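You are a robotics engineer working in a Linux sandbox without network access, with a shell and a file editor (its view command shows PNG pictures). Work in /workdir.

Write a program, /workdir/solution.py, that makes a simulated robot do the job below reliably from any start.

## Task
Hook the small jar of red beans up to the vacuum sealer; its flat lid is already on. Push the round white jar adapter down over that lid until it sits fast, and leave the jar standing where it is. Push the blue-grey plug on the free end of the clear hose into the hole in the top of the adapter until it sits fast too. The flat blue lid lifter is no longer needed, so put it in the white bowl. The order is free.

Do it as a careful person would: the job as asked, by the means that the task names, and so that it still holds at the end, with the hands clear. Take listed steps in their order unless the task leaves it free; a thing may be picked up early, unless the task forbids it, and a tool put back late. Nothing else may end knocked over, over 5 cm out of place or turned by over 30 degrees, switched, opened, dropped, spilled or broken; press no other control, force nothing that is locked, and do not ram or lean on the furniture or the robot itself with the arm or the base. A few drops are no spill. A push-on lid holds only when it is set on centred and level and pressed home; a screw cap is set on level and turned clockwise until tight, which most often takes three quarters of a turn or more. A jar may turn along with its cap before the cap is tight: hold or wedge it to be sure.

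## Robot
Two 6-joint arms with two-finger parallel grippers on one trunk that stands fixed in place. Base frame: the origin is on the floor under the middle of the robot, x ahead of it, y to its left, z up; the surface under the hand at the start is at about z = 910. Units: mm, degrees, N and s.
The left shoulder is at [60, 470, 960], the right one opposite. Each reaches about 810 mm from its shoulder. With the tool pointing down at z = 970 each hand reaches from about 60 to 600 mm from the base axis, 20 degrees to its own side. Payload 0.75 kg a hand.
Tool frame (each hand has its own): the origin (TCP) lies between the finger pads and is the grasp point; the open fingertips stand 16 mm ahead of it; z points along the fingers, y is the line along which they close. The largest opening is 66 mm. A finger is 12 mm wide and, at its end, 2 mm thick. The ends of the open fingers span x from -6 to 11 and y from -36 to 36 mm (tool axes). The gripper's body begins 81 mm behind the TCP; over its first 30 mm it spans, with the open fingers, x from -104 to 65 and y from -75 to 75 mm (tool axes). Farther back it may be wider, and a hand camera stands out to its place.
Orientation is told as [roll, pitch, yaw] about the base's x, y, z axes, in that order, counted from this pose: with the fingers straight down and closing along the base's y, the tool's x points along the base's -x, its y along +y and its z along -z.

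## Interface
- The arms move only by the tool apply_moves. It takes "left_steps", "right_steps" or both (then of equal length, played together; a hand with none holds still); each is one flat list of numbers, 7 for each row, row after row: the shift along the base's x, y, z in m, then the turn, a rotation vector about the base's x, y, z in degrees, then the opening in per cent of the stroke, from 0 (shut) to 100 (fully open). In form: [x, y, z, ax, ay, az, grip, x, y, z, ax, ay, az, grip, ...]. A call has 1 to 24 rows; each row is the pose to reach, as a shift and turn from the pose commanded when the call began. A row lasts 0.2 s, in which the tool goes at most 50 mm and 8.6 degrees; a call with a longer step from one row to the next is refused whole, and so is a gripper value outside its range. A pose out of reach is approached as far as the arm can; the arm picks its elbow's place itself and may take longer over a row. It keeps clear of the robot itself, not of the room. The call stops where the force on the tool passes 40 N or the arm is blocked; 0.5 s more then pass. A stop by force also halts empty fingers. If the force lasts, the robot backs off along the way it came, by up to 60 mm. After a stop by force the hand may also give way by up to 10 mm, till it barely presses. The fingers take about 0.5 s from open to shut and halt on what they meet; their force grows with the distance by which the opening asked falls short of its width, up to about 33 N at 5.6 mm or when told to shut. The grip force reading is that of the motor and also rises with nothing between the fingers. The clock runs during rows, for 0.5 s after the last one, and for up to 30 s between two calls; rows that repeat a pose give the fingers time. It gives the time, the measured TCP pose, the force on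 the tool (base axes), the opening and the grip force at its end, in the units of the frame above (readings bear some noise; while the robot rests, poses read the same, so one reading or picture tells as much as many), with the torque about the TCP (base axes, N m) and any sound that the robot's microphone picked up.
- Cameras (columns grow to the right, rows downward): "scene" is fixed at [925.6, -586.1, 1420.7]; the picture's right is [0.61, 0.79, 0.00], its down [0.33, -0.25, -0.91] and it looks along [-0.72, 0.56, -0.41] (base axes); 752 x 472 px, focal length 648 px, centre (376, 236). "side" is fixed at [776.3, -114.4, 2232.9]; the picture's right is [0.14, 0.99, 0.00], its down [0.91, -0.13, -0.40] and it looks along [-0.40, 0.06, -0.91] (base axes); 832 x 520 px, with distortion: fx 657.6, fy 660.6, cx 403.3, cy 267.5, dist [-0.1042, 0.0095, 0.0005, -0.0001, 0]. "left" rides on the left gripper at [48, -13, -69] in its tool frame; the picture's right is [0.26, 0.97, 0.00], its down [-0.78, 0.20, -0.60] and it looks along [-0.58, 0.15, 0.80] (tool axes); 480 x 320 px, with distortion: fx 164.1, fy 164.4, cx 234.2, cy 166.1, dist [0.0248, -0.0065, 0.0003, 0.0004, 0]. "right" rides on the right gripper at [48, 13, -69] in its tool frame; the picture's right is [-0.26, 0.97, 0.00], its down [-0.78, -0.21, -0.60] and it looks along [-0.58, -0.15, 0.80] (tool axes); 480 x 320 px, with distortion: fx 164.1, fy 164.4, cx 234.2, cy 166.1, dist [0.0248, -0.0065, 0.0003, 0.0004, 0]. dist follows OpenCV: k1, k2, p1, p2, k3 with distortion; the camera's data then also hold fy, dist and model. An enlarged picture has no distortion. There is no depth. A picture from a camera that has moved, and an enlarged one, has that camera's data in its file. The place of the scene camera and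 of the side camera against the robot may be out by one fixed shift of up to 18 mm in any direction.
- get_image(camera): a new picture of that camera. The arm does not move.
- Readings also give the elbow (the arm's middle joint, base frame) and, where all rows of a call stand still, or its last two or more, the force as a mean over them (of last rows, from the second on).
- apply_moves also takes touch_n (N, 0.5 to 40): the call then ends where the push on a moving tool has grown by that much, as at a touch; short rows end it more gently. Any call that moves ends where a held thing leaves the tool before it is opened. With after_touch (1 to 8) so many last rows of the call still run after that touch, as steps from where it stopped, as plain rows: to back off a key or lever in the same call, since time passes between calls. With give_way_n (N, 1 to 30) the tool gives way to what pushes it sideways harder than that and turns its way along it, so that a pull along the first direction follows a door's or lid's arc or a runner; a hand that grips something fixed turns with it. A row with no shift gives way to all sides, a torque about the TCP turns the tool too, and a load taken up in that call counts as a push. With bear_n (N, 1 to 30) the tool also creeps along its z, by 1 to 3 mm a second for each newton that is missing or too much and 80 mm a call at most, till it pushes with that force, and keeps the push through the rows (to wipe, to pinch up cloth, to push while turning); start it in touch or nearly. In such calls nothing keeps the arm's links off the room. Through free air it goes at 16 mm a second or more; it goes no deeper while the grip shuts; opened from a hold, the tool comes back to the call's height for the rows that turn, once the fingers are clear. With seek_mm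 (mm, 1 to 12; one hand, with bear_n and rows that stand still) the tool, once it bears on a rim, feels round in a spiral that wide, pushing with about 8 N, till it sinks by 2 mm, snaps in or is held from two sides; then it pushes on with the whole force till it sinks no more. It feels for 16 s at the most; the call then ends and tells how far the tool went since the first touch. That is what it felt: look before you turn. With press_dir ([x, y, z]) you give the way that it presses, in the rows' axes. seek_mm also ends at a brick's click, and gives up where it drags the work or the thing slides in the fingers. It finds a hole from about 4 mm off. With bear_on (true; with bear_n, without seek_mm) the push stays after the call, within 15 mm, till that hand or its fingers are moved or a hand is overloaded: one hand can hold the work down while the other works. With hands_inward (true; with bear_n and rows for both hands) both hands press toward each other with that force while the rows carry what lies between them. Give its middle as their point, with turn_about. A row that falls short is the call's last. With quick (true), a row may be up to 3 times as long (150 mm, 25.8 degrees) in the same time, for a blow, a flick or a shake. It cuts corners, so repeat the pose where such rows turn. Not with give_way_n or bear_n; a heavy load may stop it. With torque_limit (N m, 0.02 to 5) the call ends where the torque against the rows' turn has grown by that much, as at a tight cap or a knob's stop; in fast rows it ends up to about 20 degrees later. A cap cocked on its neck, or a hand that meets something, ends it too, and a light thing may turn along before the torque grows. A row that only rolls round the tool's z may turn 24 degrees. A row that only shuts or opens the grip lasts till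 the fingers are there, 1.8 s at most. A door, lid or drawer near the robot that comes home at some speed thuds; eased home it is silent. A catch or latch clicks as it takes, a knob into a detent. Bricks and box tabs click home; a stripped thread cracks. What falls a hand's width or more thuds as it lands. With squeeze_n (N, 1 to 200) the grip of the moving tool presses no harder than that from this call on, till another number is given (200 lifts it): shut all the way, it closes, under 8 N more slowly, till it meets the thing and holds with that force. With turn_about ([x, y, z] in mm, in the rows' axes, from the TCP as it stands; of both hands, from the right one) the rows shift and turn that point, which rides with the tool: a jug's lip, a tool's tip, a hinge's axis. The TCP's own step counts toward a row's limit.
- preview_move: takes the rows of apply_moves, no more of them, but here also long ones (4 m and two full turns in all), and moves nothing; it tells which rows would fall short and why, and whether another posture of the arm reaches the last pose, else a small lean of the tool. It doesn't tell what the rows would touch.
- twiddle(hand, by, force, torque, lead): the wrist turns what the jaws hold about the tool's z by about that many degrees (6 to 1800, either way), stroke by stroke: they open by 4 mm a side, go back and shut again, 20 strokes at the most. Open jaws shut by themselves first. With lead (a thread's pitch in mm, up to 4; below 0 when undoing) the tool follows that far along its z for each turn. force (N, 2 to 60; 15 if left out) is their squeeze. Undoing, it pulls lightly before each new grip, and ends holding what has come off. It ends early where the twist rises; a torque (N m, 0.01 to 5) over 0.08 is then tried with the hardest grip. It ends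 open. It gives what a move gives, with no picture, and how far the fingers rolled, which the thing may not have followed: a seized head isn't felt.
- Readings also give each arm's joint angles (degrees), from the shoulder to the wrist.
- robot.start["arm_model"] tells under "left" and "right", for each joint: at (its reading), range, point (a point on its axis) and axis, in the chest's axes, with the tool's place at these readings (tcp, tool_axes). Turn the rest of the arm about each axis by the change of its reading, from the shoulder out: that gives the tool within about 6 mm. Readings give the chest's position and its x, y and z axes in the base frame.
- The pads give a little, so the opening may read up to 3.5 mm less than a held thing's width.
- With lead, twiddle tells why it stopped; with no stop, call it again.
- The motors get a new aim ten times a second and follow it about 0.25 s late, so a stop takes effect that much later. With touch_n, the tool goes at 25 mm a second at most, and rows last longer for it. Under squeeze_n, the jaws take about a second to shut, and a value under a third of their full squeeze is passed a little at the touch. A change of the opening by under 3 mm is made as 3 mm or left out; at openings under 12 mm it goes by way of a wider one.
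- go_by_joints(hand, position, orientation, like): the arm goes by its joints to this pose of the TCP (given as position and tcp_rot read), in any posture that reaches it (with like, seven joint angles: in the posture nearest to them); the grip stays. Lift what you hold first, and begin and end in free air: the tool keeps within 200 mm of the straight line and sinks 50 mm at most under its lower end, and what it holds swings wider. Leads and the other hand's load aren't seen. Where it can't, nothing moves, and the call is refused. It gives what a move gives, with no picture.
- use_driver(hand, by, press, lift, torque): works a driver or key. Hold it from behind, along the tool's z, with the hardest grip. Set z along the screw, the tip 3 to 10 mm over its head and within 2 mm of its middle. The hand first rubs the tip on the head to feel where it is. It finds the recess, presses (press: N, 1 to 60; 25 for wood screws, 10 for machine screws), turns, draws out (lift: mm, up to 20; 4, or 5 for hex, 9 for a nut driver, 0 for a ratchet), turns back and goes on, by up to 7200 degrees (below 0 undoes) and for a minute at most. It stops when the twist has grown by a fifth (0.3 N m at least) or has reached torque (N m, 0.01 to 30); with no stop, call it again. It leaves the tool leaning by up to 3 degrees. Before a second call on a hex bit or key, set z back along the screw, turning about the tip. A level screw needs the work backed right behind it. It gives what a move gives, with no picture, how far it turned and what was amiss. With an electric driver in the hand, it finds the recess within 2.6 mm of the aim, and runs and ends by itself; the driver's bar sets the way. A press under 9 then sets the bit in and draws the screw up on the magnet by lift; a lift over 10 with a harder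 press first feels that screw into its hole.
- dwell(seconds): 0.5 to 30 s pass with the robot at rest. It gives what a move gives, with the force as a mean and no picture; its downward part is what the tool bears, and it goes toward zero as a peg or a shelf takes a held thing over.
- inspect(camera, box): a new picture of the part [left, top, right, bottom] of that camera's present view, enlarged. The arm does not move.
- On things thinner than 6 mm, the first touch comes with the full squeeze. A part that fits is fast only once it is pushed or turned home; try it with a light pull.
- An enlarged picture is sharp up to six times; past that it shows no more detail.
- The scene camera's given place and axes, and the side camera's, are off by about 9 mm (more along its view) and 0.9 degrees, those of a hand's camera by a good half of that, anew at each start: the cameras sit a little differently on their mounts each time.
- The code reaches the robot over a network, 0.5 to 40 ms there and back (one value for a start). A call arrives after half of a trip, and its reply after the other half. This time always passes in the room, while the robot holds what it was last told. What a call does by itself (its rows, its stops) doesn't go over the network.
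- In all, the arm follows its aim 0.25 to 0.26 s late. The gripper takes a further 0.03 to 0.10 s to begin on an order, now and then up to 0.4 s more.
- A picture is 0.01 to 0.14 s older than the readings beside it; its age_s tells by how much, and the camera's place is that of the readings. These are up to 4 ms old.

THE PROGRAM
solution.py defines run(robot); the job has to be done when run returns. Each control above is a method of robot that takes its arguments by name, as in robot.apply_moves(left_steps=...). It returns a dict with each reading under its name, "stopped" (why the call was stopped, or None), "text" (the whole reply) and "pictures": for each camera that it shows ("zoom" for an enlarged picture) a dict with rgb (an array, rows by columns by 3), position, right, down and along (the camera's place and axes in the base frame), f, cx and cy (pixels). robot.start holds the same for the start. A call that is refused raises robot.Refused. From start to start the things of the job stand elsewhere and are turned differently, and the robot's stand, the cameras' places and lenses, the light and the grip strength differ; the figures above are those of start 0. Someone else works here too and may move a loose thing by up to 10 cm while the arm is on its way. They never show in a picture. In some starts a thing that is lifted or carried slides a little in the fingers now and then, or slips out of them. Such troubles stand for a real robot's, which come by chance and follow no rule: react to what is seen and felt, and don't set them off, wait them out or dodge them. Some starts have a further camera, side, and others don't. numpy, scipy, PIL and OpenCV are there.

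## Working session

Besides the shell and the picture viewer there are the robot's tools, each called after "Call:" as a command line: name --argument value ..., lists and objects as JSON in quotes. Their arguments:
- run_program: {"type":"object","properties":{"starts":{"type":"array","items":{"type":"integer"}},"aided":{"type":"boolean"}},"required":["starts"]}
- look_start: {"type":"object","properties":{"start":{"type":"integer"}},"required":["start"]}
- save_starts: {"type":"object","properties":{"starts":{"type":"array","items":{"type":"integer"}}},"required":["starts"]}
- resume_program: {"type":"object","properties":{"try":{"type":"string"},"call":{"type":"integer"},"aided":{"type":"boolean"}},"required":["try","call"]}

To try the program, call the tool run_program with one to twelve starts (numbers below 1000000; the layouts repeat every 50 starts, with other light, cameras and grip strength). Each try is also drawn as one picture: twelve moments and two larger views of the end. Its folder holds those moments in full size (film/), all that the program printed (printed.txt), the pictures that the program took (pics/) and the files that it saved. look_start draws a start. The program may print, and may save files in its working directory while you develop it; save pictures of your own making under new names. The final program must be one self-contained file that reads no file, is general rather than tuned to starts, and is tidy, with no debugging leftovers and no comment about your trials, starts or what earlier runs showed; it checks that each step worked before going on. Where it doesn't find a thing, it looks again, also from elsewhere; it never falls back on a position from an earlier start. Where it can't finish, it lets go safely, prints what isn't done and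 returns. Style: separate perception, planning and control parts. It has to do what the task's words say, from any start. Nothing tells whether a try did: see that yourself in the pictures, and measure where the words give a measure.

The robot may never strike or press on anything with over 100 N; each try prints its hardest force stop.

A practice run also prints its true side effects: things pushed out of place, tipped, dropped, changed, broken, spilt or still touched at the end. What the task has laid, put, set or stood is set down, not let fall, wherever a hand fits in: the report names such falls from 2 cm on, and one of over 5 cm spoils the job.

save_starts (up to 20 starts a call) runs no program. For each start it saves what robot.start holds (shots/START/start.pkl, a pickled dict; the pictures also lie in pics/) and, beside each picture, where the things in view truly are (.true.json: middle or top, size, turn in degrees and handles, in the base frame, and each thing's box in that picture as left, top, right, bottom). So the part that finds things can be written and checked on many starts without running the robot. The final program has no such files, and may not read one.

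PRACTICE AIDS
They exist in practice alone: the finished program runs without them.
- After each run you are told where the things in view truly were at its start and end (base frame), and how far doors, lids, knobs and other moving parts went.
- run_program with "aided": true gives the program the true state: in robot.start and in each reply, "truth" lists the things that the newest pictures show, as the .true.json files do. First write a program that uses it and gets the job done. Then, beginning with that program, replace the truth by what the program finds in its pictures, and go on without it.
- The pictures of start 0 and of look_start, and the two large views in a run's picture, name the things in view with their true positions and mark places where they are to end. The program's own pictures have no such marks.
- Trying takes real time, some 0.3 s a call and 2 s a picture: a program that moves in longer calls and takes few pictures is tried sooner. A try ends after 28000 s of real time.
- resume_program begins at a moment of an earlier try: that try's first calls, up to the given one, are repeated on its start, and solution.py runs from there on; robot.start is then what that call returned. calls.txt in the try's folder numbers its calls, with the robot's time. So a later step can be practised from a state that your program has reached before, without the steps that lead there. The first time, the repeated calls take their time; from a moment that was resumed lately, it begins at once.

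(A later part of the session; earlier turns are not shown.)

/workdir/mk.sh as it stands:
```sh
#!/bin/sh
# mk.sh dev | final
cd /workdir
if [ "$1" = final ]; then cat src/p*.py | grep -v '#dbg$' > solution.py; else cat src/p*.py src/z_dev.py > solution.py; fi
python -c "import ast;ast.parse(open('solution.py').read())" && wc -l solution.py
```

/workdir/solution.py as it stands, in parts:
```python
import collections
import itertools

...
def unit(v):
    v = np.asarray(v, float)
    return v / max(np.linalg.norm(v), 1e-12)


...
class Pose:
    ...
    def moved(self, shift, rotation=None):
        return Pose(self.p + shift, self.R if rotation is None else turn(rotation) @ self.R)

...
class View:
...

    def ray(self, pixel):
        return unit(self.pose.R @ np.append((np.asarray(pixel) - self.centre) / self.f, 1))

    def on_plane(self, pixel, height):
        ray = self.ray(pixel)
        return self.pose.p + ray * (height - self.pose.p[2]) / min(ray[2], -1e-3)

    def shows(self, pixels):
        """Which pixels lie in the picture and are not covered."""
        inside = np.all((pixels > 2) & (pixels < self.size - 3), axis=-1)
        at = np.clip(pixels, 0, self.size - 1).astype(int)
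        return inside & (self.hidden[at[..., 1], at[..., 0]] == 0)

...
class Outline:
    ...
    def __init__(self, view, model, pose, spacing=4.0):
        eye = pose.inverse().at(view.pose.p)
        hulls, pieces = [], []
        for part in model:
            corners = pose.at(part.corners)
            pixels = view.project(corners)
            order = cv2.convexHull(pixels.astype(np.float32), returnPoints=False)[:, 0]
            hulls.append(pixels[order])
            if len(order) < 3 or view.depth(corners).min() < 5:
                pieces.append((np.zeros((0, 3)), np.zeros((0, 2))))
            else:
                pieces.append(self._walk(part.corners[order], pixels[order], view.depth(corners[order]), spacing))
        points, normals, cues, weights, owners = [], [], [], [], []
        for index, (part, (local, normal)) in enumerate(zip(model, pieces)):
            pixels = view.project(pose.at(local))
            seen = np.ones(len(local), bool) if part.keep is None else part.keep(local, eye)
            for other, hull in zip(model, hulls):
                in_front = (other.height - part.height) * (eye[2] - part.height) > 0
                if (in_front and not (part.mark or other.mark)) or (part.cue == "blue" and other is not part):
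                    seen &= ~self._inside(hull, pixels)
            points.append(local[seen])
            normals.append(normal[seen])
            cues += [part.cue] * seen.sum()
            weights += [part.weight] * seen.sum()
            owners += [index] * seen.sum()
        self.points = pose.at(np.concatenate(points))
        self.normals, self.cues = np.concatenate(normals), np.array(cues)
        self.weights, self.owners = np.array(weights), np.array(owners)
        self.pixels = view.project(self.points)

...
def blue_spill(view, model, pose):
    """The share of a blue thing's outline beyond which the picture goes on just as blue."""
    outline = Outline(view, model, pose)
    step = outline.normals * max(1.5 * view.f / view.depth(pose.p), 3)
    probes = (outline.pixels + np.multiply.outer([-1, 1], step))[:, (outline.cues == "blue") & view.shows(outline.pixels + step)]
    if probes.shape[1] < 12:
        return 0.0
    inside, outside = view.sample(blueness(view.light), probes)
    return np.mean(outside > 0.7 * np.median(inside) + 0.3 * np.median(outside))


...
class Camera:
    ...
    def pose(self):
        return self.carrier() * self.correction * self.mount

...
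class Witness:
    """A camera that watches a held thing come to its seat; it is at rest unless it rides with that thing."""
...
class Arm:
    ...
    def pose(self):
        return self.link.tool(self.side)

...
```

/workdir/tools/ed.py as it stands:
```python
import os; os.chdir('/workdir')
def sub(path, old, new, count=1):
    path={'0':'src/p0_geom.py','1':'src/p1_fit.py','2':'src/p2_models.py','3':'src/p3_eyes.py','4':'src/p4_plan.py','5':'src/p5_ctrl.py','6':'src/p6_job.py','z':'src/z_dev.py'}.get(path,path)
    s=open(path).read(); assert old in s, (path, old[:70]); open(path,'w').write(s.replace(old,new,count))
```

```bash
cd /workdir && cat src/p3_eyes.py src/p4_plan.py | tail -n +441; cat src/p5_ctrl.py
```

```text
    """(cost, side, grasp) of every way to take the thing where it is, the easiest first."""
    frame, grip = grip_frame(kind, layout[kind]), GRIPS[kind]
    picks = [(awkward + layout.cost(side, [backed(frame * grasp, d) for d in (0, 40, 100)], grip.opening, [kind]),
              side, grasp) for side in sides for awkward, grasp in grip.grasps if awkward <= most_awkward]
    return sorted((pick for pick in picks if pick[0] < np.inf), key=lambda pick: pick[0])


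def plan_direct(layout, kind, goal, picks):
    pose, best = levelled(kind, layout[kind]), None
    frame = grip_frame(kind, pose)
    for pick_cost, side, grasp in picks:
        if best and pick_cost > best.cost:
            break
        hold = hold_of(kind, frame * grasp, pose)
        cost = pick_cost + goal.hold_cost(hold)
        if side in goal.sides and cost < (best.cost if best else np.inf):
            end, end_cost = best_end(layout, kind, side, hold, goal, frame * grasp)
            if end is not None and (best is None or cost + end_cost < best.cost):
                best = Transfer(side, grasp, end, goal.final, cost + end_cost)
    return best


def free_spots(layout, kind):
    """Resting poses on bare table among the other things, the handiest first."""
    pose = levelled(kind, layout[kind])
    here = pose.at(kind.middle)
    if here[2] > TABLE + kind.rest + 15:
        here[2] = TABLE + kind.rest
    if kind is PLUG:
        # The hose draws the plug back from any place but those to the side of it.
        points, turns, handiest = here + np.outer((35, -35, 60, -60), np.cross(UP, pose.axis)), (0,), here
    else:
        nearest = min(layout[other].at(other.middle)[0] for other in layout)
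        points = box(np.arange(nearest + 25, 540, 35), np.arange(-175, 250, 35), [here[2]])
        turns, handiest = ((0, 45, -45, 90) if kind.long else (0,)), np.array([400, 0, here[2]])
    spots = [(norm(point - handiest) + abs(angle), kind.placed(point, about_z(angle) @ pose.R))
             for point in points for angle in turns
             if layout.gap(point[None], [kind]) > kind.radius + 35 and not under_hose(layout, kind, point)]
    return [spot for _, spot in sorted(spots, key=lambda spot: spot[0])]


def under_hose(layout, kind, point):
    if kind is PLUG or PLUG not in layout:
        return False
    return norm(flat(point - layout[PLUG].at([0, 0, 100]))) < kind.radius + 90


def plan_transfer(layout, kind, goal, good_enough):
    """Straight to the goal if one grasp serves both ends well enough, else first to a spot from which one does."""
    picks = possible_picks(layout, kind)
    direct = plan_direct(layout, kind, goal, picks)
    if direct and direct.cost < good_enough:
        return direct
    best, least = direct, direct.cost if direct else np.inf
    fetched = 0
    for spot in free_spots(layout, kind):
        first = plan_direct(layout, kind, Goal([spot] if kind.long else turned_poses(spot), final=False), picks[:24])
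        if first:
            then = layout.with_pose(kind, spot)
            onward = plan_direct(then, kind, goal, possible_picks(then, kind, goal.sides, 0.0))
            fetched += 1
            if onward and max(first.cost, onward.cost) + 0.7 < least:
                best, least = first, max(first.cost, onward.cost) + 0.7
            if (best is not direct and least < 2.2) or fetched > (20 if best else 80):
                break
    return best


def resting_place(layout, kind, side, hold, now, taken_at):
    """Where a thing in the hand can be put back: as it lay, on a free spot, or from the pose that took it."""
    lay = layout[kind]
    spots = [lay] * int(lay.at(kind.middle)[2] < TABLE + kind.rest + 15) + free_spots(layout, kind)
    for spot in spots:
        end, _ = best_end(layout, kind, side, hold, Goal([spot] if kind.long else turned_poses(spot)), now)
        if end is not None:
            return end
    held = taken_at.moved(3 * UP) * hold
    return max(held, kind.grounded(held), key=lambda pose: pose.p[2])


def turned_poses(pose, step=15):
    return [Pose(pose.p, about_z(angle) @ pose.R) for angle in range(0, 360, step)]


BOWL_REST = 35.0


def in_bowl(bowl, axes):
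    """The pose with these axes in which the lid lifter rests across the bowl."""
    return LIFTER.grounded(LIFTER.placed(bowl.p, axes), bowl.p[2] + BOWL_REST)


def in_own_sight(hold):
    """Whether the hand's camera looks down past a plug held like this, onto the hole."""
    return hold.axis[0] > 0


def plug_hold_cost(hold):
    """Infinite if the fingers would meet the adapter's knob before the plug is home."""
    finger = finger_solids(16)[0]
    edges = hold.inverse().at(np.concatenate(np.linspace(finger[:4], finger[4:8], 26)))
    over_knob = np.hypot(edges[:, 0], edges[:, 1]) < 22
    if edges[over_knob, 2].min() - SEATS[PLUG].depth < KNOB_TOP - RECESS_FLOOR + 2.5:
        return np.inf
    return 0.0 if in_own_sight(hold) else 1.2


def goal_of(layout, kind):
    if kind is LIFTER:
        axes = levelled(kind, layout[kind]).R
        return Goal([in_bowl(layout[BOWL], about_z(angle) @ axes) for angle in range(0, 360, 15)])
    seat = SEATS[kind]
    seated = seat.home(layout[seat.base])
    if kind is ADAPTER:
        return Goal(turned_poses(seated), [JAR], ["left"])
    return Goal(turned_poses(seated.moved(seat.depth * UP), 10), [CAPPED_JAR], ["left"], plug_hold_cost)


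def adapter_goes_first(layout):
    """Whether the lid lifter is easier to take once the adapter is on the jar."""
    if not all(kind in layout for kind in (LIFTER, ADAPTER, JAR)):
        return False
    now, later = (min([pick[0] for pick in possible_picks(each, LIFTER)], default=99)
                  for each in (layout, layout.capped(SEATS[ADAPTER].home(layout[JAR]))))
    return later < now - 0.2


# --------------------------------------------------- planning: looks and routes

HAND_CAMERA = np.array([48.0, 0.0, -69.0])
FREE_SIGHT = about_y(-8) @ UP
OVER_ALL = TABLE + 175


def lookouts(layout, point, sides, tilts, distances, floor, of=(), across=np.zeros(3)):
    """(side, tool pose) from which a hand's camera has a view of the point, the best first.

    The first of the tilts and of the distances are the ones preferred, and views square to `across`."""
    found = []
    for side, swing, tilt, distance in itertools.product(sides, (0, -20, 20, -40, 40), tilts, distances):
        axes = tool_axes(heading_of(point - SHOULDERS[side]) + swing, tilt)
        tool = tool_with(HAND_CAMERA + distance * FREE_SIGHT, point, axes)
        if tool.p[2] > floor:
            blocked = layout.gap(np.linspace(tool.at(HAND_CAMERA), point, 12), of) < 20
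            cost = 3 * blocked + abs(swing) / 100 + abs(tilt - tilts[0]) / 25 + abs(distance - distances[0]) / 100
            cost += 2 * (unit(flat(tool.axis)) @ across) ** 4
            found.append((cost + layout.cost(side, [tool], WIDE_OPEN), side, tool))
    return [(side, tool) for cost, side, tool in sorted(found, key=lambda entry: entry[0]) if cost < np.inf]


def pressing_pose(point):
    """The left tool's pose with its shut fingertips on this point."""
    heading = heading_of(point - SHOULDERS["left"])
    tools = [tool_with(FINGERTIP, point, tool_axes(heading, tilt)) for tilt in (10, 17, 24, 31, 38)]
    return min(tools, key=lambda tool: strain("left", tool.moved(25 * UP)) + angle_between(tool.axis, -UP) / 30)


def watch_posts(layout, point, eye):
    """Poses from which the right hand's camera sees the point from another side than a camera at `eye` does."""
    views = [tool for _, tool in lookouts(layout, point, ["right"], (52, 60, 44, 68, 36), range(250, 500, 30),
                                          TABLE + 120, list(layout), unit(flat(point - eye)))]
    posts = []
    for tool in views:
        if all(angle_between(tool.axis, post.axis) > 18 for post in posts):
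            posts.append(tool)
    return posts[:3]


def raised_joints(side, tool, height):
    """The joints that bring the tool up to this height, drawn in toward the shoulder as far as its reach needs."""
    tool = tool.moved(max(height - tool.p[2], 0) * UP)
    wrist = backed(tool, HAND).p - SHOULDERS[side]
    farthest = np.sqrt(max((0.975 * (UPPER_ARM + FOREARM)) ** 2 - wrist[2] ** 2, 1))
    tool = tool.moved(min(farthest - norm(flat(wrist)), 0) * unit(flat(wrist)))
    return np.clip(joints_of(side, tool), *JOINT_LIMITS)


def route(layout, side, start, goal, opening, load=None, hold=None):
    """Poses from start to goal: up, across by the joints at the least height that clears all, and down.

    The plug goes as straight as the joints allow, so that its hose is not led round anything."""

    def clear(tool):
        if load is None:
            return tool.p[2] > OVER_ALL - 10 and layout.clearance(side, tool, opening) > 35
        corners = (tool * hold).at(load.corners[::5])
        return min(layout.clearance(side, tool, opening, without=[load]), layout.gap(corners, [load]),
                   corners[:, 2].min() - TABLE) > 28

    for straightness in (1, 0.7, 0.4, 0) if load is PLUG else (0,):
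        for height in np.arange(min(start.p[2], goal.p[2]), TABLE + 330 - 90 * straightness, 15):
            ends = [raised_joints(side, end, height) for end in (start, goal)]
            swing = [tool_of(side, joints) for joints in np.linspace(*ends, int(np.abs(ends[1] - ends[0]).max() / 3.5) + 2)]
            line = np.linspace(swing[0].p, swing[-1].p, len(swing))
            across = [tool.moved(straightness * (point - tool.p)) for tool, point in zip(swing, line)]
            if all(strain(side, tool) < np.inf for tool in across[1:-1] if straightness) and all(map(clear, across)):
                return [*across, goal]
    return None


# ---------------------------------------------------------------------- control

class Link:
    """The robot's calls, with the newest readings kept at hand.

    A hand truly stands at a slant to its reading, which stays about the same in the plane of its arm."""

    def __init__(self, robot):
        self.robot = robot
        self.first_pictures = robot.start["pictures"]
        self.readings = dict(robot.start)
        self.snaps = 0
        self.slants_seen = {side: [] for side in SHOULDERS}
        self.slants = {side: np.zeros(3) for side in SHOULDERS}

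    def call(self, name, **arguments):
        try:
            reply = getattr(self.robot, name)(**arguments)
        except self.robot.Refused as refusal:
            raise Trouble(f"{name} was refused: {refusal}") from refusal
        self.readings.update(reply)
        self.snaps += any(line.startswith("heard") and "snap" in line for line in reply["text"].splitlines())
        return reply

    def reading(self, side):
        axes = Rotation.from_euler("xyz", self.readings[f"{side}_tcp_rot"], degrees=True).as_matrix()
        return Pose(self.readings[f"{side}_position"], axes @ FINGERS_DOWN)

    def tool(self, side):
        read = self.reading(side)
        return read.moved(0, arm_plane(side, read) @ self.slants[side])

    def as_read(self, side, tool):
        read = tool
        for _ in range(4):
            read = tool.moved(0, -arm_plane(side, read) @ self.slants[side])
        return read

    def level_by(self, side, axis):
        """Learns the hand's slant from an upright thing that its camera sees with this axis."""
        rest = turn_vector(turn_between(axis, UP)) @ arm_plane(side, self.reading(side))
        self.slants_seen[side].append(self.slants[side] + rest)
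        self.slants[side] = np.median(self.slants_seen[side], axis=0)
        dbg('slant', side, self.slants[side])  #dbg

    def opening(self, side):
        return self.readings[f"{side}_opening"]


def steps_between(start, end, longest, widest):
    """Poses on the straight way from start to end, at most these mm and degrees apart."""
    shift, rotation = end.p - start.p, turn_vector(end.R @ start.R.T)
    count = int(np.ceil(max(norm(shift) / longest, norm(rotation) / widest, 1)))
    return [start.moved(shift * k / count, rotation * k / count) for k in range(1, count + 1)]


def way_through(poses, longest, widest):
    return [step for start, end in zip(poses, poses[1:]) for step in steps_between(start, end, longest, widest)]


class Arm:
    """One arm. Its joints stick until their aim leads them by some play, which the moves make up for."""

    PLAY = np.array([0.12, 0.88, 0.48, 0.2, 0.2, 0.2])
    MOST_ROWS = 24

    def __init__(self, link, side):
        self.link, self.side = link, side
        self.lead = np.zeros(6)
        self.grip = WIDE_OPEN
        self.load, self.hold, self.taken_at = None, None, None

    @property
    def pose(self):
        return self.link.tool(self.side)

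    def is_empty(self):
        return self.link.opening(self.side) < 3

    def load_poses(self, doubt):
        """Where the load should be and, if there is much doubt, how it may have swung between the pads."""
        point = GRIPS[self.load].point
        angles = (0, -12, 12, -24, 24, -38, 38) if doubt > 9 else (0,)
        return [self.pose * tool_with(point, self.hold.at(point), about_y(angle) @ self.hold.R) for angle in angles]

    def send(self, rows, **options):
        """Plays rows of (shift, turn); tells why the call was stopped, if it was."""
        steps = [float(value) for shift, rotation in rows
                 for value in (*(shift / 1000), *rotation, 100 * self.grip / WIDE_OPEN)]
        stopped = self.link.call("apply_moves", **{f"{self.side}_steps": steps}, **options)["stopped"]
        if stopped:
            self.lead = np.zeros(6)
        return stopped

    def stay(self, count, **options):
        return self.send([(np.zeros(3), np.zeros(3))] * count, **options)

    def follow(self, poses, pace=30.0):
        start = self.link.reading(self.side)
        joints, lead, aims = joints_of(self.side, start), self.lead, [start]
        for pose in way_through([start, *(self.link.as_read(self.side, pose) for pose in poses)], pace, 6.0):
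            step = joints_of(self.side, pose) - joints
            joints = joints + step
            lead = np.where(step > 0.04, np.maximum(lead, 0.92 * self.PLAY),
                            np.where(step < -0.04, np.minimum(lead, -0.92 * self.PLAY), lead))
            aims.append(tool_of(self.side, joints + lead - self.lead))
        aims = [start, *way_through(aims, 48.0, 8.3), aims[-1]]
        for first in range(0, len(aims) - 1, self.MOST_ROWS):
            base, *part = aims[first:first + self.MOST_ROWS + 1]
            stopped = self.send([(aim.p - base.p, turn_vector(aim.R @ base.R.T)) for aim in part])
            if stopped:
                raise Trouble(f"the {self.side} arm was {stopped}")
        self.lead = np.clip(lead + joints - joints_of(self.side, self.link.reading(self.side)), -self.PLAY, self.PLAY)
        if self.load and self.is_empty():
            raise Trouble(f"the {self.load.name} slipped out of the fingers")

    def reach(self, goal, tolerance=1.5, tries=3, pace=20.0):
        """Goes straight to the goal through free air and makes up for what it falls short."""
        for _ in range(tries):
            if norm(self.pose.p - goal.p) < tolerance and norm(turn_vector(self.pose.R @ goal.R.T)) < 1.0:
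                break
            self.follow([goal], pace)
            if norm(self.pose.p - goal.p) > 30:
                raise Trouble(f"the {self.side} arm fell short of its aim")

    def rise(self, height):
        """Goes straight up, first taking back whatever push the hand exerts."""
        start = self.pose
        for _ in range(4):
            self.follow([self.pose.moved((start.p[2] + height - self.pose.p[2]) * UP)], 12.0)
            if self.pose.p[2] > start.p[2] + 0.6 * height:
                break

    def set_grip(self, opening):
        if opening != self.grip or abs(self.link.opening(self.side) - opening) > 3:
            self.grip = opening
            self.stay(3)
        if opening > 0:
            self.load = None

    def bear(self, force, rows=10):
        """Presses straight down with this force; tells whether the arm could."""
        stopped = self.stay(rows, bear_n=force, press_dir=[0, 0, -1])
        dbg('bear', force, self.pose.p, self.link.readings[self.side + '_ft_force'], 'snaps', self.link.snaps, stopped, truth_line())  #dbg
        self.lead = np.zeros(6)
        return not stopped

    def press(self, point, snaps, give=-np.inf):
        """Presses down harder and harder with this point of the tool; tells if one more snap than `snaps` came.

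        It leaves off if half the force has not made the point sink by `give`."""
        if self.link.snaps == snaps and self.bear(4):
            start = self.pose.at(point)
            for force in (8, 12, 16, 20, 23, 26, 30):
                drift = self.pose.at(point) - start
                if self.link.snaps > snaps or (force > 16 and -drift[2] < give):
                    break
                self.ease_sideways(drift)
                if not self.bear(force):
                    break
        return self.link.snaps > snaps

    def ease_sideways(self, drift):
        """Takes back a sideways push, which would drag the work or stop the press early."""
        shift = 0.15 * flat(self.link.readings[f"{self.side}_ft_force"]) - flat(drift)
        if norm(shift) > 1.5:
            self.send([(unit(shift) * min(norm(shift), 3), np.zeros(3))] * 2)
            dbg('ease', shift, self.link.readings[self.side + '_ft_force'])  #dbg


class Guide:
    """Steers the thing that an arm holds into its seat by what the witnesses see."""

    def __init__(self, arm, seat, base_pose, onlookers):
        self.arm, self.seat, self.base_pose, self.onlookers = arm, seat, base_pose, onlookers
        self.place = Pose(base_pose.at(seat.frame.p))
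        self.witnesses, self.doubt, self.aim = [], 0.0, np.zeros(3)

    def gap(self):
        """The thing's pose in the seat's frame, carried on from the last look by the arm's readings."""
        return self.place.inverse() * self.arm.pose * self.arm.hold

    def off_aim(self):
        return norm(flat(self.gap().p - self.aim))

    def ask(self, witness, doubt):
        solids = finger_solids(self.arm.link.opening(self.arm.side))
        gaps = [self.place.inverse() * pose for pose in self.arm.load_poses(doubt)]
        sighting = witness.report(gaps, doubt, [self.arm.hold.inverse().at(solid) for solid in solids])
        dbg_report(witness, sighting)  #dbg
        return sighting

    def muster(self, doubt):
        """Takes on one group of onlookers after another as witnesses until views from different sides agree."""
        self.witnesses, self.doubt, sightings = [], doubt, {}
        for cameras in self.onlookers(self.arm, self.base_pose.at(self.seat.frame.p)):
            self.witnesses = [witness for witness in self.witnesses if witness.camera not in cameras]
            for camera in cameras:
                rides = camera.name == self.arm.side
                witness = Witness(camera, self.seat, self.place.moved(-self.seat.frame.p) if rides else self.base_pose, rides)
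                if sighting := self.ask(witness, self.doubt):
                    self.witnesses.append(witness)
                    sightings[witness] = sighting
            agreed = {witness: sighting for witness, sighting in sightings.items()
                      if any(map(sighting.crosses, sightings.values()))}
            if any(witness in agreed for witness in self.witnesses):
                self.witnesses = [witness for witness in self.witnesses if witness in agreed]
                self.believe(agreed)
                return
        self.witnesses = self.witnesses[:1]
        if not self.witnesses:
            raise Trouble(f"the {self.seat.kind.name} and the {self.seat.base.name} were not both seen")
        self.believe({witness: sightings[witness] for witness in self.witnesses})

    def believe(self, sightings):
        """Corrects the hold and the seat's place by these witnesses' sightings."""
        expected, paired = self.gap(), len(sightings) > 1
        gap = fuse([Sighting(expected, np.eye(6) * (self.doubt / 3) ** 2),
                    *(sighting.blurred(0.02) if paired else witness.rectified(sighting).blurred(0.004)
                      for witness, sighting in sightings.items())])
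        if paired:
            for witness, sighting in sightings.items():
                witness.learn(sighting, gap)
        point = GRIPS[self.seat.kind].point
        held = tool_with(point, (self.arm.pose * self.arm.hold).at(point), gap.R)
        self.arm.hold, self.place = self.arm.pose.inverse() * held, Pose(held.p - gap.p)
        self.doubt = 4.0 if norm(gap.p - expected.p) < 4 else 8.0
        dbg_gap(self, gap)  #dbg

    def watch(self):
        for _ in range(2):
            sightings = {witness: self.ask(witness, self.doubt) for witness in self.witnesses}
            if any(sightings.values()):
                self.believe({witness: sighting for witness, sighting in sightings.items() if sighting})
                return
            self.doubt = 25.0
        raise Trouble(f"the {self.seat.kind.name} was lost from sight")

    def lined_up(self, tolerance):
        return self.off_aim() < tolerance and angle_between(self.gap().axis, UP) < 1.0 + tolerance

    def move(self, height):
        gap = self.gap()
        tilted = angle_between(gap.axis, UP) > 0.8 and height > 4
        axes = turn_between(gap.axis, UP) @ gap.R if tilted else gap.R
        self.arm.follow([self.place * Pose(self.aim + height * UP, axes) * self.arm.hold.inverse()], 8.0)
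        dbg('     move', height, self.gap().p, '%.1f' % angle_between(self.gap().axis, UP))  #dbg

    def settle(self, height, tolerance):
        """Moves to this height over the seat, again if the joints stuck or slipped past it."""
        for _ in range(3):
            self.move(height)
            if self.lined_up(tolerance) and abs(self.gap().p[2] - height) < 1.3 + tolerance:
                break

    def line_up(self, height):
        tolerance = self.seat.tolerance + (height - self.seat.stages[-1]) / 12
        for _ in range(4):
            self.settle(height, 0.7 * tolerance)
            self.watch()
            if self.lined_up(tolerance):
                break
        if not self.lined_up(tolerance + 6):
            raise Trouble(f"the {self.seat.kind.name} could not be lined up")

    def enter(self):
        """Lowers the thing step by step; tells whether it got down and stayed in line."""
        slack, snaps = self.seat.slack, self.arm.link.snaps
        self.settle(2, self.seat.tolerance + 0.1)
        for height in self.seat.entry:
            self.move(height)
            if self.arm.link.snaps > snaps:
                return True
            if self.gap().p[2] > height + slack + 1.5:
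                return False
        self.watch()
        return self.gap().p[2] < self.seat.entry[-1] + slack + 1.5 and self.off_aim() < slack

    def entries(self):
        """Lines the thing up and enters it, yielding when it is in.

        If it catches, or more is asked for, it backs out and tries again, a little to one side after another."""
        self.muster(33.0)
        for heading in (None, None, 90, 270, 0, 180, 45, 225):
            self.aim = np.zeros(3) if heading is None else 0.9 * level(heading)
            for height in self.seat.stages:
                self.line_up(height)
                if height == self.seat.stages[0] and len(self.witnesses) < 2:
                    self.muster(15.0)
            if self.enter():
                yield
            self.arm.rise(self.seat.stages[0] - self.gap().p[2])
            self.doubt = 10.0
            self.watch()
        raise Trouble(f"the {self.seat.kind.name} did not go into its seat")

    def sees_it_home(self, axes):
        """Whether a witness sees the thing, now let go with these axes, stand in its seat."""
        sightings = (witness.report([Pose(-self.seat.depth * UP, axes)], 10.0, []) for witness in self.witnesses)
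        return any(each and each.pose.p[2] < 0 and angle_between(each.pose.axis, UP) < 15 for each in sightings)
```

```bash
cd /workdir && cat src/p6_job.py; cat src/z_dev.py
```

```text
# ---------------------------------------------------------------------- the job

SEARCH_SPOTS = (("left", 450, 280), ("left", 350, 120), ("left", 540, 100), ("right", 380, -60),
                ("right", 530, -130), ("right", 350, -270))
MOST_TROUBLES = 5


class Job:
    def __init__(self, robot):
        self.link = Link(robot)
        self.arms = {side: Arm(self.link, side) for side in SHOULDERS}
        self.cameras = {name: Camera(self.link, name) for name in self.link.first_pictures}
        self.layout = Layout()
        self.steps = {LIFTER: self.stow_lifter, ADAPTER: self.fit_adapter, PLUG: self.fit_plug}
        self.done, self.handled = set(), set()

    # Moving about

    def travel(self, arm, goal):
        way = route(self.layout, arm.side, arm.pose, goal, arm.grip, arm.load, arm.hold)
        if way is None:
            raise Trouble(f"the {arm.side} hand has no free way")
        arm.follow(way)

    def park(self, *sides):
        for side in sides:
            if norm(self.arms[side].pose.p - home(side).p) > 30:
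                self.travel(self.arms[side], home(side))

    def use(self, side):
        """This arm, with the other one out of its way."""
        self.park(*(other for other in SHOULDERS if other != side))
        return self.arms[side]

    def look_from(self, arm, tool):
        self.travel(arm, tool)
        arm.set_grip(WIDE_OPEN)
        self.cameras[arm.side].calibrate()
        return self.cameras[arm.side]

    # Finding things

    def survey(self):
        """Places the things that still matter, roughly by the scene camera and then exactly by a hand's camera."""
        served = {BOWL: LIFTER, ADAPTER: ADAPTER, JAR: ADAPTER, CAPPED_JAR: PLUG, LIFTER: LIFTER, PLUG: PLUG}
        kinds = [kind for kind, step in served.items()
                 if step not in self.done and (kind is not CAPPED_JAR or ADAPTER in self.done)]
        self.park(*SHOULDERS)
        before, glimpses = self.layout, Layout({kind: self.layout[kind] for kind in self.layout if kind not in kinds})
        for kind in kinds:
            for pose in self.candidates(self.cameras["scene"], kind, glimpses)[:1]:
                glimpses[kind] = pose
                dbg_pose('glimpse', kind, pose)  #dbg
        self.layout = Layout({**before, **glimpses})
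        for kind in kinds:
            if kind is JAR and self.adapter_lies_on_jar():
                self.layout[JAR] = before[JAR]
            elif kind is LIFTER and kind in self.handled and self.bowl_holds_lifter():
                self.finish(LIFTER)
            elif not (any(self.check(kind, pose) for pose in self.hunches(kind, glimpses, before)) or self.find(kind)):
                self.layout.pop(kind, None)

    def hunches(self, kind, glimpses, before):
        """Where to look for the thing first."""
        poses = [layout[kind] for layout in (glimpses, before) if kind in layout]
        if kind is ADAPTER and kind in self.handled and JAR in before:
            poses.insert(len(poses) - 1, Pose(before[JAR].p - 8 * UP))
        return poses

    def adapter_lies_on_jar(self):
        return ADAPTER in self.handled and ADAPTER in self.layout and self.layout[ADAPTER].p[2] > TABLE + 70

    @staticmethod
    def candidates(camera, kind, known):
        poses = [kind.grounded(fit.pose) for fit in camera.search(kind, known)]
        return [pose for pose in poses if known.gap(flat(pose.at(kind.middle))[None], [kind]) > 3]

    def check(self, kind, pose):
        """Measures the thing from a hand near this pose and notes it there; gives that hand's camera, or None."""
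        views = lookouts(self.layout, pose.at(kind.middle), SHOULDERS, (25, 10, 40), (190, 250, 310), OVER_ALL,
                         [kind, JAR] if kind is ADAPTER else [kind])
        for side, tool in views[:1] + views[5:6]:
            camera = self.look_from(self.use(side), tool)
            fit = camera.measure(kind, kind.around(pose, 24), 45)
            if fit and norm(shift := flat(fit.pose.at(kind.middle) - pose.at(kind.middle))) > 20:
                fit = camera.measure(kind, kind.around(pose.moved(shift), 24), 30)
            if fit and fit.seen > 0.6 and fit.support > (0.7 if kind.long else 0.5):
                from_hand = self.link.tool(side).inverse() * fit.pose
                if not kind.long and fit.support > 0.6:
                    self.link.level_by(side, fit.pose.axis)
                self.layout[kind] = levelled(kind, self.link.tool(side) * from_hand)
                dbg_pose('check ' + side, kind, self.link.tool(side) * from_hand, fit)  #dbg
                return camera
        return None

    def viewpoints(self):
        """The fixed cameras, then the hands' cameras from one place after another."""
        for camera in self.cameras.values():
            if not camera.on_hand:
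                self.park(*SHOULDERS)
                yield camera
        for side, x, y in SEARCH_SPOTS:
            for _, tool in lookouts(self.layout, np.array([x, y, TABLE]), [side], (25, 40, 10), (360, 320), OVER_ALL,
                                    list(self.layout))[:1]:
                yield self.look_from(self.use(side), tool)

    def find(self, kind):
        """Looks for the thing all over the table; tells whether it was found."""
        dbg('FIND', kind.name)  #dbg
        return any(self.check(kind, pose) for camera in self.viewpoints()
                   for pose in self.candidates(camera, kind, self.layout))

    def bowl_holds_lifter(self):
        camera = BOWL in self.layout and self.check(BOWL, self.layout[BOWL])
        view = camera and camera.zoom(self.layout[BOWL].at(BOWL.corners), 5)
        return bool(view) and lifter_shows_in(view, self.layout[BOWL])

    # Taking and setting down

    def take(self, kind, transfer):
        """Closes in on the thing by sight and grips it; tells False if it is not where it was planned for."""
        arm, grip, planned = self.use(transfer.side), GRIPS[kind], self.layout[kind]

        def aim(standoff):
            return backed(grip_frame(kind, self.layout[kind]) * transfer.grasp, standoff)

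        dbg('take', kind.name, transfer.side, 'final', transfer.final, 'cost %.1f' % transfer.cost, joints_of(arm.side, aim(0)).round())  #dbg
        arm.set_grip(grip.opening)
        self.travel(arm, aim(STANDOFFS[0]))
        for standoff, doubt in zip(STANDOFFS, (30, 10, 5)):
            for _ in range(3):
                arm.reach(aim(standoff), 1.0 + standoff / 15)
                fit = self.cameras[arm.side].measure(kind, kind.around(self.layout[kind], 12 * (doubt > 20)), doubt)
                if fit is None or kind.strayed(planned, fit.pose):
                    arm.follow([backed(arm.pose, STANDOFFS[0] - standoff)])
                    return False
                self.layout[kind] = levelled(kind, fit.pose)
                dbg_pose('standoff %d' % standoff, kind, fit.pose, fit)  #dbg
                if norm(arm.pose.p - aim(standoff).p) < 1.0 + standoff / 5:
                    break
        self.handled.add(kind)
        if kind.long:
            arm.reach(aim(0).moved(5 * UP), 1.5, tries=2, pace=6.0)
            arm.set_grip(grip.widths[1] + 2)
            arm.bear(2, rows=6)
        else:
            arm.reach(aim(0), 1.2, tries=2, pace=6.0)
        dbg('miss', arm.pose.inverse().at(aim(0).p))  #dbg
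        arm.set_grip(0)
        dbg('width', self.link.opening(arm.side))  #dbg
        if not grip.widths[0] < self.link.opening(arm.side) < grip.widths[1]:
            arm.set_grip(grip.opening)
            arm.follow([aim(STANDOFFS[0])])
            raise Trouble(f"the fingers missed the {kind.name}")
        arm.load, arm.hold, arm.taken_at = kind, hold_of(kind, arm.pose, self.layout[kind]), arm.pose
        arm.rise(30)
        return True

    def review_hold(self, arm):
        """Measures anew how the load sits in the fingers."""
        fit = self.cameras[arm.side].measure(arm.load, arm.load_poses(10), 10)
        dbg_hold(arm, fit)  #dbg
        if fit:
            arm.hold = hold_of(arm.load, arm.pose, fit.pose)

    def let_go(self, arm, wider=0):
        """Opens the fingers and draws them back, rising all the way."""
        if arm.load not in self.done:
            self.layout[arm.load] = arm.pose * arm.hold
        arm.set_grip(GRIPS[arm.load].opening + wider)
        away = flat(-arm.pose.axis) + max(-arm.pose.axis[2], 0.4) * UP
        arm.follow([arm.pose.moved(30 * away), arm.pose.moved(60 * away + 20 * UP)], 12.0)

    def set_down(self, arm, pose):
        """Lowers the load to this pose, in which it rests, and lets go."""
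        self.review_hold(arm)
        tool = pose * arm.hold.inverse()
        arm.reach(tool.moved(10 * UP), 2.0)
        arm.follow([tool.moved(-2 * UP)], 4.0)
        dbg_look(self, 'lowered')  #dbg
        self.let_go(arm)
        dbg_look(self, 'released')  #dbg

    def put_on_table(self, arm, pose):
        self.travel(arm, pose.moved(35 * UP) * arm.hold.inverse())
        self.set_down(arm, pose)

    def fetch(self, kind):
        """Takes the thing in a grasp that serves its goal, first moving it to a handier spot if need be."""
        for attempt in range(6):
            transfer = plan_transfer(self.layout, kind, goal_of(self.layout, kind), 4.0 + 1.5 * attempt)
            if transfer is None:
                raise Trouble(f"there is no room to take the {kind.name}")
            if not self.take(kind, transfer):
                dbg('NOT WHERE PLANNED')  #dbg
                self.survey()
            elif transfer.final:
                return self.arms[transfer.side]
            else:
                self.put_on_table(self.arms[transfer.side], transfer.end)
                if not self.check(kind, self.layout[kind]):
                    self.survey()
        raise Trouble(f"the {kind.name} could not be taken")

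    def carry(self, arm, height):
        """Brings the load to this height over its goal; gives its pose at the goal."""
        end, _ = best_end(self.layout, arm.load, arm.side, arm.hold, goal_of(self.layout, arm.load), arm.pose)
        if end is None:
            raise Trouble(f"the {arm.load.name} cannot be brought to its place in this grasp")
        self.travel(arm, end.moved(height * UP) * arm.hold.inverse())
        dbg('carried', arm.load.name, joints_of(arm.side, arm.pose).round())  #dbg
        return end

    def onlookers(self, arm, point):
        """Groups of cameras that may watch the arm's load at this point; the other hand goes to its posts in turn."""
        posts = watch_posts(self.layout, point, self.cameras["scene"].pose().p)
        posted = (self.look_from(self.arms["right"], post) for post in posts)
        own = [self.cameras[arm.side]] if arm.load is PLUG and in_own_sight(arm.hold) else []
        yield [*itertools.islice(posted, 1), self.cameras["scene"], *own]
        yield from ([camera] for camera in posted)
        if "side" in self.cameras:
            yield [self.cameras["side"]]

    def guide(self, arm):
        """Brings the load over its seat; gives a guide for the rest of the way."""
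        seat = SEATS[arm.load]
        for _ in range(3):
            carried = arm.hold
            self.carry(arm, seat.stages[0] + 16)
            self.review_hold(arm)
            if angle_between(carried.axis, arm.hold.axis) < 10:
                break
        return Guide(arm, seat, self.layout[seat.base], self.onlookers)

    # The steps

    def stow_lifter(self):
        arm = self.fetch(LIFTER)
        camera = self.cameras[arm.side]
        end = self.carry(arm, 75)
        for height, doubt in ((75, 25), (35, 10)):
            arm.reach(end.moved(height * UP) * arm.hold.inverse(), 3.0)
            view = camera.zoom(self.layout[BOWL].at(BOWL.corners), doubt)
            if view:
                view.cover((arm.pose * arm.hold).at(LIFTER.corners), 8)
            fit = camera.fit(view, BOWL, [self.layout[BOWL]], doubt)
            if fit is None:
                raise Trouble("the bowl was not seen under the lid lifter")
            dbg_pose('bowl', BOWL, fit.pose, fit)  #dbg
            self.layout[BOWL] = Pose(fit.pose.at([0, 0, BOWL_REST]) - BOWL_REST * UP)
            end = in_bowl(self.layout[BOWL], end.R)
        self.set_down(arm, end)
        if not self.bowl_holds_lifter():
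            raise Trouble("the lid lifter is not in the bowl")
        self.finish(LIFTER)

    def fit_adapter(self):
        arm = self.fetch(ADAPTER)
        snaps = self.link.snaps
        next(self.guide(arm).entries())
        self.let_go(arm)
        dbg_look(self, 'adapter released')  #dbg
        for _ in range(2):
            if self.link.snaps == snaps:
                self.press_adapter(arm, snaps)
        dbg_look(self, 'adapter pressed')  #dbg
        if self.link.snaps == snaps:
            raise Trouble("the adapter did not snap onto the lid")

    def press_adapter(self, arm, snaps):
        """Presses on the middle of the adapter with the shut fingertips."""
        arm.set_grip(0)
        for height, doubt in ((45, 15), (14, 6)):
            arm.reach(pressing_pose(self.layout[ADAPTER].at(HOLE.p) + height * UP), 2.0)
            fit = self.cameras[arm.side].measure(ADAPTER, [self.layout[ADAPTER]], doubt)
            if fit is None:
                raise Trouble("the adapter was not seen on the jar")
            dbg_pose('press look', ADAPTER, fit.pose, fit)  #dbg
            self.layout[ADAPTER] = levelled(ADAPTER, fit.pose)
        hole = self.layout[ADAPTER].at(HOLE.p)
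        arm.reach(pressing_pose(hole + 7 * UP), 1.2)
        arm.follow([pressing_pose(hole)], 4.0)
        arm.press(FINGERTIP, snaps)
        arm.rise(60)

    def fit_plug(self):
        arm = self.fetch(PLUG)
        snaps, guide = self.link.snaps, self.guide(arm)
        for _ in guide.entries():
            axes = guide.gap().R
            if arm.press(arm.hold.p, snaps, give=1.0):
                break
        self.finish(PLUG)
        arm.bear(2)
        self.let_go(arm, wider=16)
        dbg_look(self, 'plug released')  #dbg
        if not guide.sees_it_home(axes):
            self.done.remove(PLUG)
            raise Trouble("the plug did not stay in the adapter")

    def finish(self, kind):
        self.done.add(kind)
        if kind is ADAPTER:
            self.layout = self.layout.capped(Pose(self.layout[ADAPTER].p))
        else:
            self.layout.pop(kind, None)

    def clear_hands(self):
        """Sets down what is still held and parks the hands."""
        for arm in self.arms.values():
            if arm.load:
                arm.stay(4)
                if arm.is_empty() or arm.load in self.done:
                    arm.set_grip(GRIPS[arm.load].opening)
            if norm(arm.pose.p - home(arm.side).p) > 30:
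                arm.rise(20)
        for arm in self.arms.values():
            if arm.load:
                place = resting_place(self.layout, arm.load, arm.side, arm.hold, arm.pose, arm.taken_at)
                self.put_on_table(self.use(arm.side), place)
        self.park(*SHOULDERS)

    def next_step(self, troubles):
        """The thing to deal with next, or None; one that gave trouble waits for the other.

        The plug comes last, since its hose then arches through the space over the table."""
        order = (ADAPTER, LIFTER) if adapter_goes_first(self.layout) else (LIFTER, ADAPTER)
        open_steps = [kind for kind in (*order, PLUG) if kind not in self.done and troubles[kind] < MOST_TROUBLES
                      and (kind is not PLUG or ADAPTER in self.done)]
        return min(open_steps, key=lambda kind: (kind is PLUG, troubles[kind] // 2), default=None)

    def do(self):
        for side, arm in self.arms.items():
            arm.set_grip(WIDE_OPEN)
            self.cameras[side].calibrate()
        troubles, surveyed = collections.Counter(), False
        while kind := self.next_step(troubles):
            try:
                if surveyed:
                    self.steps[kind]()
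                else:
                    self.clear_hands()
                    self.survey()
                    surveyed = True
            except (Trouble, np.linalg.LinAlgError) as trouble:
                print(f"Trouble: {trouble}")
                dbg('TROUBLE', trouble)  #dbg
                troubles[kind] += 1
                surveyed = False
            if self.link.snaps and ADAPTER not in self.done and ADAPTER in self.layout:
                self.finish(ADAPTER)
        try:
            self.clear_hands()
        except Trouble as trouble:
            print(f"Trouble: {trouble}")
        for kind in self.steps:
            if kind not in self.done:
                print(f"Not done: the {kind.name} is not in its place")


def run(robot):
    Job(robot).do()


# ---- development tail
import pickle, time, traceback
np.set_printoptions(precision=1, suppress=True, linewidth=220)
NAMES = {CAPPED_JAR: 'jar sealer adapter', JAR: 'sealed bean jar', ADAPTER: 'jar sealer adapter', BOWL: 'used dish', LIFTER: 'lid lifter', PLUG: 'grey hose plug'}
class Dev:
    n = 0; shown = {}; truth = {}; log = []; fits = []; st = {}; t = 0; lines = []
class Proxy:
    def __init__(s, robot):
        s._r = robot; s.start = robot.start; s.Refused = robot.Refused; s._take(robot.start)
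    def _take(s, r):
        for t in r.get('truth', []):
            if 'centre' in t: Dev.truth[t['name']] = t
        Dev.st.update({k: v for k, v in r.items() if k.startswith(('left_', 'right_'))}); Dev.t = r.get('time_s', Dev.t)
    def __getattr__(s, name):
        def call(**kw):
            r = getattr(s._r, name)(**kw); Dev.n += 1; s._take(r)
            Dev.log.append(dict(n=Dev.n, name=name, tag='', kw=kw, r=r, st=dict(Dev.st), truth=dict(Dev.truth)))
            for l in r['text'].split('\n'):
                if l.startswith(('heard', 'stopped')): dbg('>>', l[:200])
            return r
        return call
def dbg(*a): Dev.lines.append(' '.join(str(x) for x in ('%3d %4.0fs' % (Dev.n, Dev.t), *a)))
def keep_fit(cam, view, name, model, fit):
    Dev.fits.append(dict(n=Dev.n, cam=cam.name, kind=name, pose=(fit.pose.p, fit.pose.R), support=fit.support, seen=fit.seen,
                         view=(view.pose.p, view.pose.R), hidden=np.packbits(view.hidden), opening=Dev.st.get(cam.name + '_opening')))
def true_centre(kind):
    t = Dev.truth.get(NAMES[kind]); return None if t is None else np.array(t['centre']) + [0, 0, 62 * (kind is JAR)]
def truth_line():
    out = []
    for k in (JAR, ADAPTER, PLUG, LIFTER, BOWL):
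        if NAMES[k] in Dev.truth:
            s = '%s%s t%s' % (k.name[:2], np.array(Dev.truth[NAMES[k]]['centre']).astype(int), Dev.truth[NAMES[k]].get('tilt'))
            if Dev.shown.get(k) != s: out.append(s); Dev.shown[k] = s
    return ' '.join(out)
def dbg_pose(tag, kind, pose, fit=None):
    c = true_centre(kind)
    dbg(tag, kind.name, pose.at(kind.middle), 'err', None if c is None else pose.at(kind.middle) - c,
        ('head %.0f pitch %.0f roll %.0f' % (heading_of(pose.axis), 90 - angle_between(pose.axis, UP), heading_of(lying(heading_of(pose.axis)).T @ pose.R[:, 0])) if kind.long else 'tilt %.1f' % angle_between(pose.axis, UP)),
        '' if fit is None else 'sup %.2f seen %.2f' % (fit.support, fit.seen))
def dbg_report(w, r):
    f = [x for x in Dev.fits[-2:] if x['cam'] == w.camera.name]
    dbg('      ', w.camera.name, None if r is None else '%s ax %s sd %s over %s' % (r.pose.p, np.degrees(r.pose.axis[:2]), np.sqrt(np.diag(r.spread))[:3], w.overshoot), ' '.join('%s %.2f/%.2f' % (x['kind'][:7], x['support'], x['seen']) for x in f))
def dbg_gap(g, gap):
    a, b = true_centre(g.seat.kind), true_centre(g.seat.base)
    dbg('   GAP', gap.p, 'ax', np.degrees(gap.axis[:2]), 'true', None if a is None or b is None else a - b - gap.R @ g.seat.kind.middle + g.seat.base.middle - g.seat.frame.p,
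        'tilt', Dev.truth.get(NAMES[g.seat.kind], {}).get('tilt'), 'F', Dev.st['left_ft_force'], 'op', Dev.st['left_opening'])
def dbg_hold(arm, fit):
    g = GRIPS[arm.load].point; h = fit and arm.pose.inverse() * fit.pose
    dbg('hold', arm.load.name, arm.hold.at(g), fit and 'moved %s turned %s sup %.2f seen %.2f' % (h.at(g) - arm.hold.at(g), turn_vector(h.R @ arm.hold.R.T), fit.support, fit.seen))
def dbg_look(job, tag):
    if Dev.truth: job.link.call('get_image', camera='side' if 'side' in job.cameras else 'scene'); dbg(tag, truth_line())
_run = run
def run(robot):
    t0 = time.process_time()
    try: _run(Proxy(robot))
    except Exception: Dev.lines.append(traceback.format_exc()); print(traceback.format_exc()[-600:])
    finally:
        dbg('END cpu %.0f' % (time.process_time() - t0)); print(Dev.lines[-1])
        open('dbg.txt', 'w').write('\n'.join(Dev.lines) + '\n'); pickle.dump(Dev.log, open('log.pkl', 'wb')); pickle.dump(Dev.fits, open('fits.pkl', 'wb'))
```

```bash
cd /workdir && cp -r src src_after026 && ./mk.sh final && cat > tools/unused.py <<'EOF'
import ast,re,collections
src=open('/workdir/solution.py').read(); t=ast.parse(src)
defs=[]
for n in ast.walk(t):
    if isinstance(n,(ast.FunctionDef,ast.ClassDef)): defs.append(n.name)
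    if isinstance(n,ast.Assign):
        for x in ast.walk(n):
            if isinstance(x,ast.Name) and isinstance(x.ctx,ast.Store): defs.append(x.id)
            if isinstance(x,ast.Attribute) and isinstance(x.ctx,ast.Store): defs.append(x.attr)
    if isinstance(n,(ast.Import,ast.ImportFrom)):
        for a in n.names: defs.append(a.asname or a.name)
loads=collections.Counter()
for n in ast.walk(t):
    if isinstance(n,ast.Name) and isinstance(n.ctx,ast.Load): loads[n.id]+=1
    if isinstance(n,ast.Attribute) and isinstance(n.ctx,ast.Load): loads[n.attr]+=1
print('unused', sorted({d for d in defs if not loads[d]}))
for n in ast.walk(t):
    if isinstance(n,ast.FunctionDef):
        used={x.id for x in ast.walk(n) if isinstance(x,ast.Name) and isinstance(x.ctx,ast.Load)}
        for a in n.args.args:
            if a.arg not in used and a.arg!='self': print('arg',n.name,a.arg)
        for x in ast.walk(n):
            if isinstance(x,ast.Name) and isinstance(x.ctx,ast.Store) and x.id not in used and x.id!='_': print('local',n.name,x.id)
print([ (i+1,len(l)) for i,l in enumerate(src.split('\n')) if len(l)>125])
print(re.findall(r'.*(?:dbg|keep_fit|truth).*',src))
EOF
python tools/unused.py; grep -n "\.ray(\|on_plane\|\.owners\|\.blob" solution.py
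```

```text
1846 solution.py
unused ['_', '__init__', '__missing__', '__mul__', 'on_plane', 'run']
[(361, 129), (1402, 126)]
[]
140:    def on_plane(self, pixel, height):
141:        ray = self.ray(pixel)
262:        self.weights, self.owners = np.array(weights), np.array(owners)
445:        self.colour, self.blob = colour, blob
540:    patch = cv2.GaussianBlur(colour, (0, 0), 0.7 * kind.blob / CELL)
```

```bash
cd /workdir && python - <<'EOF'
exec(open('/workdir/tools/ed.py').read())
sub('0', 'import collections\n', '''"""Hooks the jar up to the vacuum sealer and puts the lid lifter in the bowl.

Perception fits shape models of the things to the edges in the camera pictures. Planning picks the hand,
the grasp and the route, by way of a handier spot if no grasp serves both ends. Control steers each thing
into its seat by sight and presses it until it snaps. After any trouble the job sets down what it holds,
looks for the things again and goes on from there. Units are mm, degrees and N, in the base frame.
"""
import collections
''')
sub('1', '''    def ray(self, pixel):
        return unit(self.pose.R @ np.append((np.asarray(pixel) - self.centre) / self.f, 1))

    def on_plane(self, pixel, height):
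        ray = self.ray(pixel)
        return self.pose.p + ray * (height - self.pose.p[2]) / min(ray[2], -1e-3)

''', '')
sub('1', '''        points, normals, cues, weights, owners = [], [], [], [], []
        for index, (part, (local, normal)) in enumerate(zip(model, pieces)):''', '''        points, normals, cues, weights = [], [], [], []
        for part, (local, normal) in zip(model, pieces):''')
sub('1', '''            owners += [index] * seen.sum()
''', '')
sub('1', '''        self.normals, self.cues = np.concatenate(normals), np.array(cues)
        self.weights, self.owners = np.array(weights), np.array(owners)
''', '''        self.normals, self.cues, self.weights = np.concatenate(normals), np.array(cues), np.array(weights)
''')
sub('1', '''    probes = (outline.pixels + np.multiply.outer([-1, 1], step))[:, (outline.cues == "blue") & view.shows(outline.pixels + step)]
''', '''    counted = (outline.cues == "blue") & view.shows(outline.pixels + step)
    probes = (outline.pixels + np.multiply.outer([-1, 1], step))[:, counted]
''')
sub('5', '''                witness = Witness(camera, self.seat, self.place.moved(-self.seat.frame.p) if rides else self.base_pose, rides)
''', '''                base_pose = self.place.moved(-self.seat.frame.p) if rides else self.base_pose
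                witness = Witness(camera, self.seat, base_pose, rides)
''')
EOF
grep -ln "owners\|on_plane\|\.ray(" tools/*.py; ./mk.sh final && python tools/unused.py && python -c "import solution" && awk 'length>120{print FILENAME": "FNR": "length}' solution.py
```

```text
tools/shape.py
1846 solution.py
unused ['_', '__init__', '__missing__', '__mul__', 'run']
[]
[]
solution.py: 338: 121
solution.py: 339: 121
solution.py: 497: 123
solution.py: 499: 125
solution.py: 500: 124
solution.py: 816: 122
solution.py: 910: 121
solution.py: 938: 123
solution.py: 1198: 124
```

```bash
cd /workdir && for n in 338 339 497 499 500 816 910 938 1198; do sed -n "$((n-1)),$((n+1))p" solution.py; echo ---; done
```

```text
        arms = outline.points - pose.p
        nudges = [np.broadcast_to(e, arms.shape) for e in np.eye(3)] + [np.radians(np.cross(e, arms)) for e in np.eye(3)]
        slopes = np.column_stack([np.sum((view.project(outline.points + 0.01 * n) - outline.pixels) * outline.normals, 1)
---
        nudges = [np.broadcast_to(e, arms.shape) for e in np.eye(3)] + [np.radians(np.cross(e, arms)) for e in np.eye(3)]
        slopes = np.column_stack([np.sum((view.project(outline.points + 0.01 * n) - outline.pixels) * outline.normals, 1)
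                                  for n in nudges]) / 0.01
---
LIFTER = Kind("lid lifter", [
    Part(loft([(4, 10.3, -59), (5.5, 11.8, -56.5), (5.5, 11.6, 33), (4, 10.5, 35)], squareness=4.7) + [5.5, 0, 0], "blue"),
    Part(box([0, 3.2], [-16, 16], [34.2, 56]), "blue"),
---
    Part(box([0, 3.2], [-16, 16], [34.2, 56]), "blue"),
    Part(box([0, 16], [-16, 16], [55.4, 59]), "blue", lambda points, eye: (points[:, 0] < 14) | (np.abs(points[:, 1]) > 13)),
    Part(box([16, 17.2], [-12, 12], [49, 58]), "on blue", lambda points, eye: np.full(len(points), eye[0] > 40), mark=True),
---
    Part(box([0, 16], [-16, 16], [55.4, 59]), "blue", lambda points, eye: (points[:, 0] < 14) | (np.abs(points[:, 1]) > 13)),
    Part(box([16, 17.2], [-12, 12], [49, 58]), "on blue", lambda points, eye: np.full(len(points), eye[0] > 40), mark=True),
], radius=61, rest=8, least_support=0.55, rolls=(0, 90, 180, 270), colour=blueness, blob=20)
---
    return np.array([heading_of(wrist), lean, bend, *np.degrees([
        np.arctan2(hand[1, 2], hand[0, 2]), np.arccos(np.clip(hand[2, 2], -1, 1)), np.arctan2(hand[2, 1], -hand[2, 0])])])

---
        tips, body = arm_points(side, tool, opening)
        return min(self.gap(tips, [*touching, *without]), self.gap(body, without), 1.5 * (body[:, 2].min() - TABLE) - 10)

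---
    grasps = []
    for heading, skew, lean, roll, offset in itertools.product((0, 180), skews, range(-30, 51, 10), (0, -12, 12), offsets):
        axes = about_z(skew) @ turn([roll, 0, 0]) @ tool_axes(heading, lean)
---
            ends = [raised_joints(side, end, height) for end in (start, goal)]
            swing = [tool_of(side, joints) for joints in np.linspace(*ends, int(np.abs(ends[1] - ends[0]).max() / 3.5) + 2)]
            line = np.linspace(swing[0].p, swing[-1].p, len(swing))
---
```

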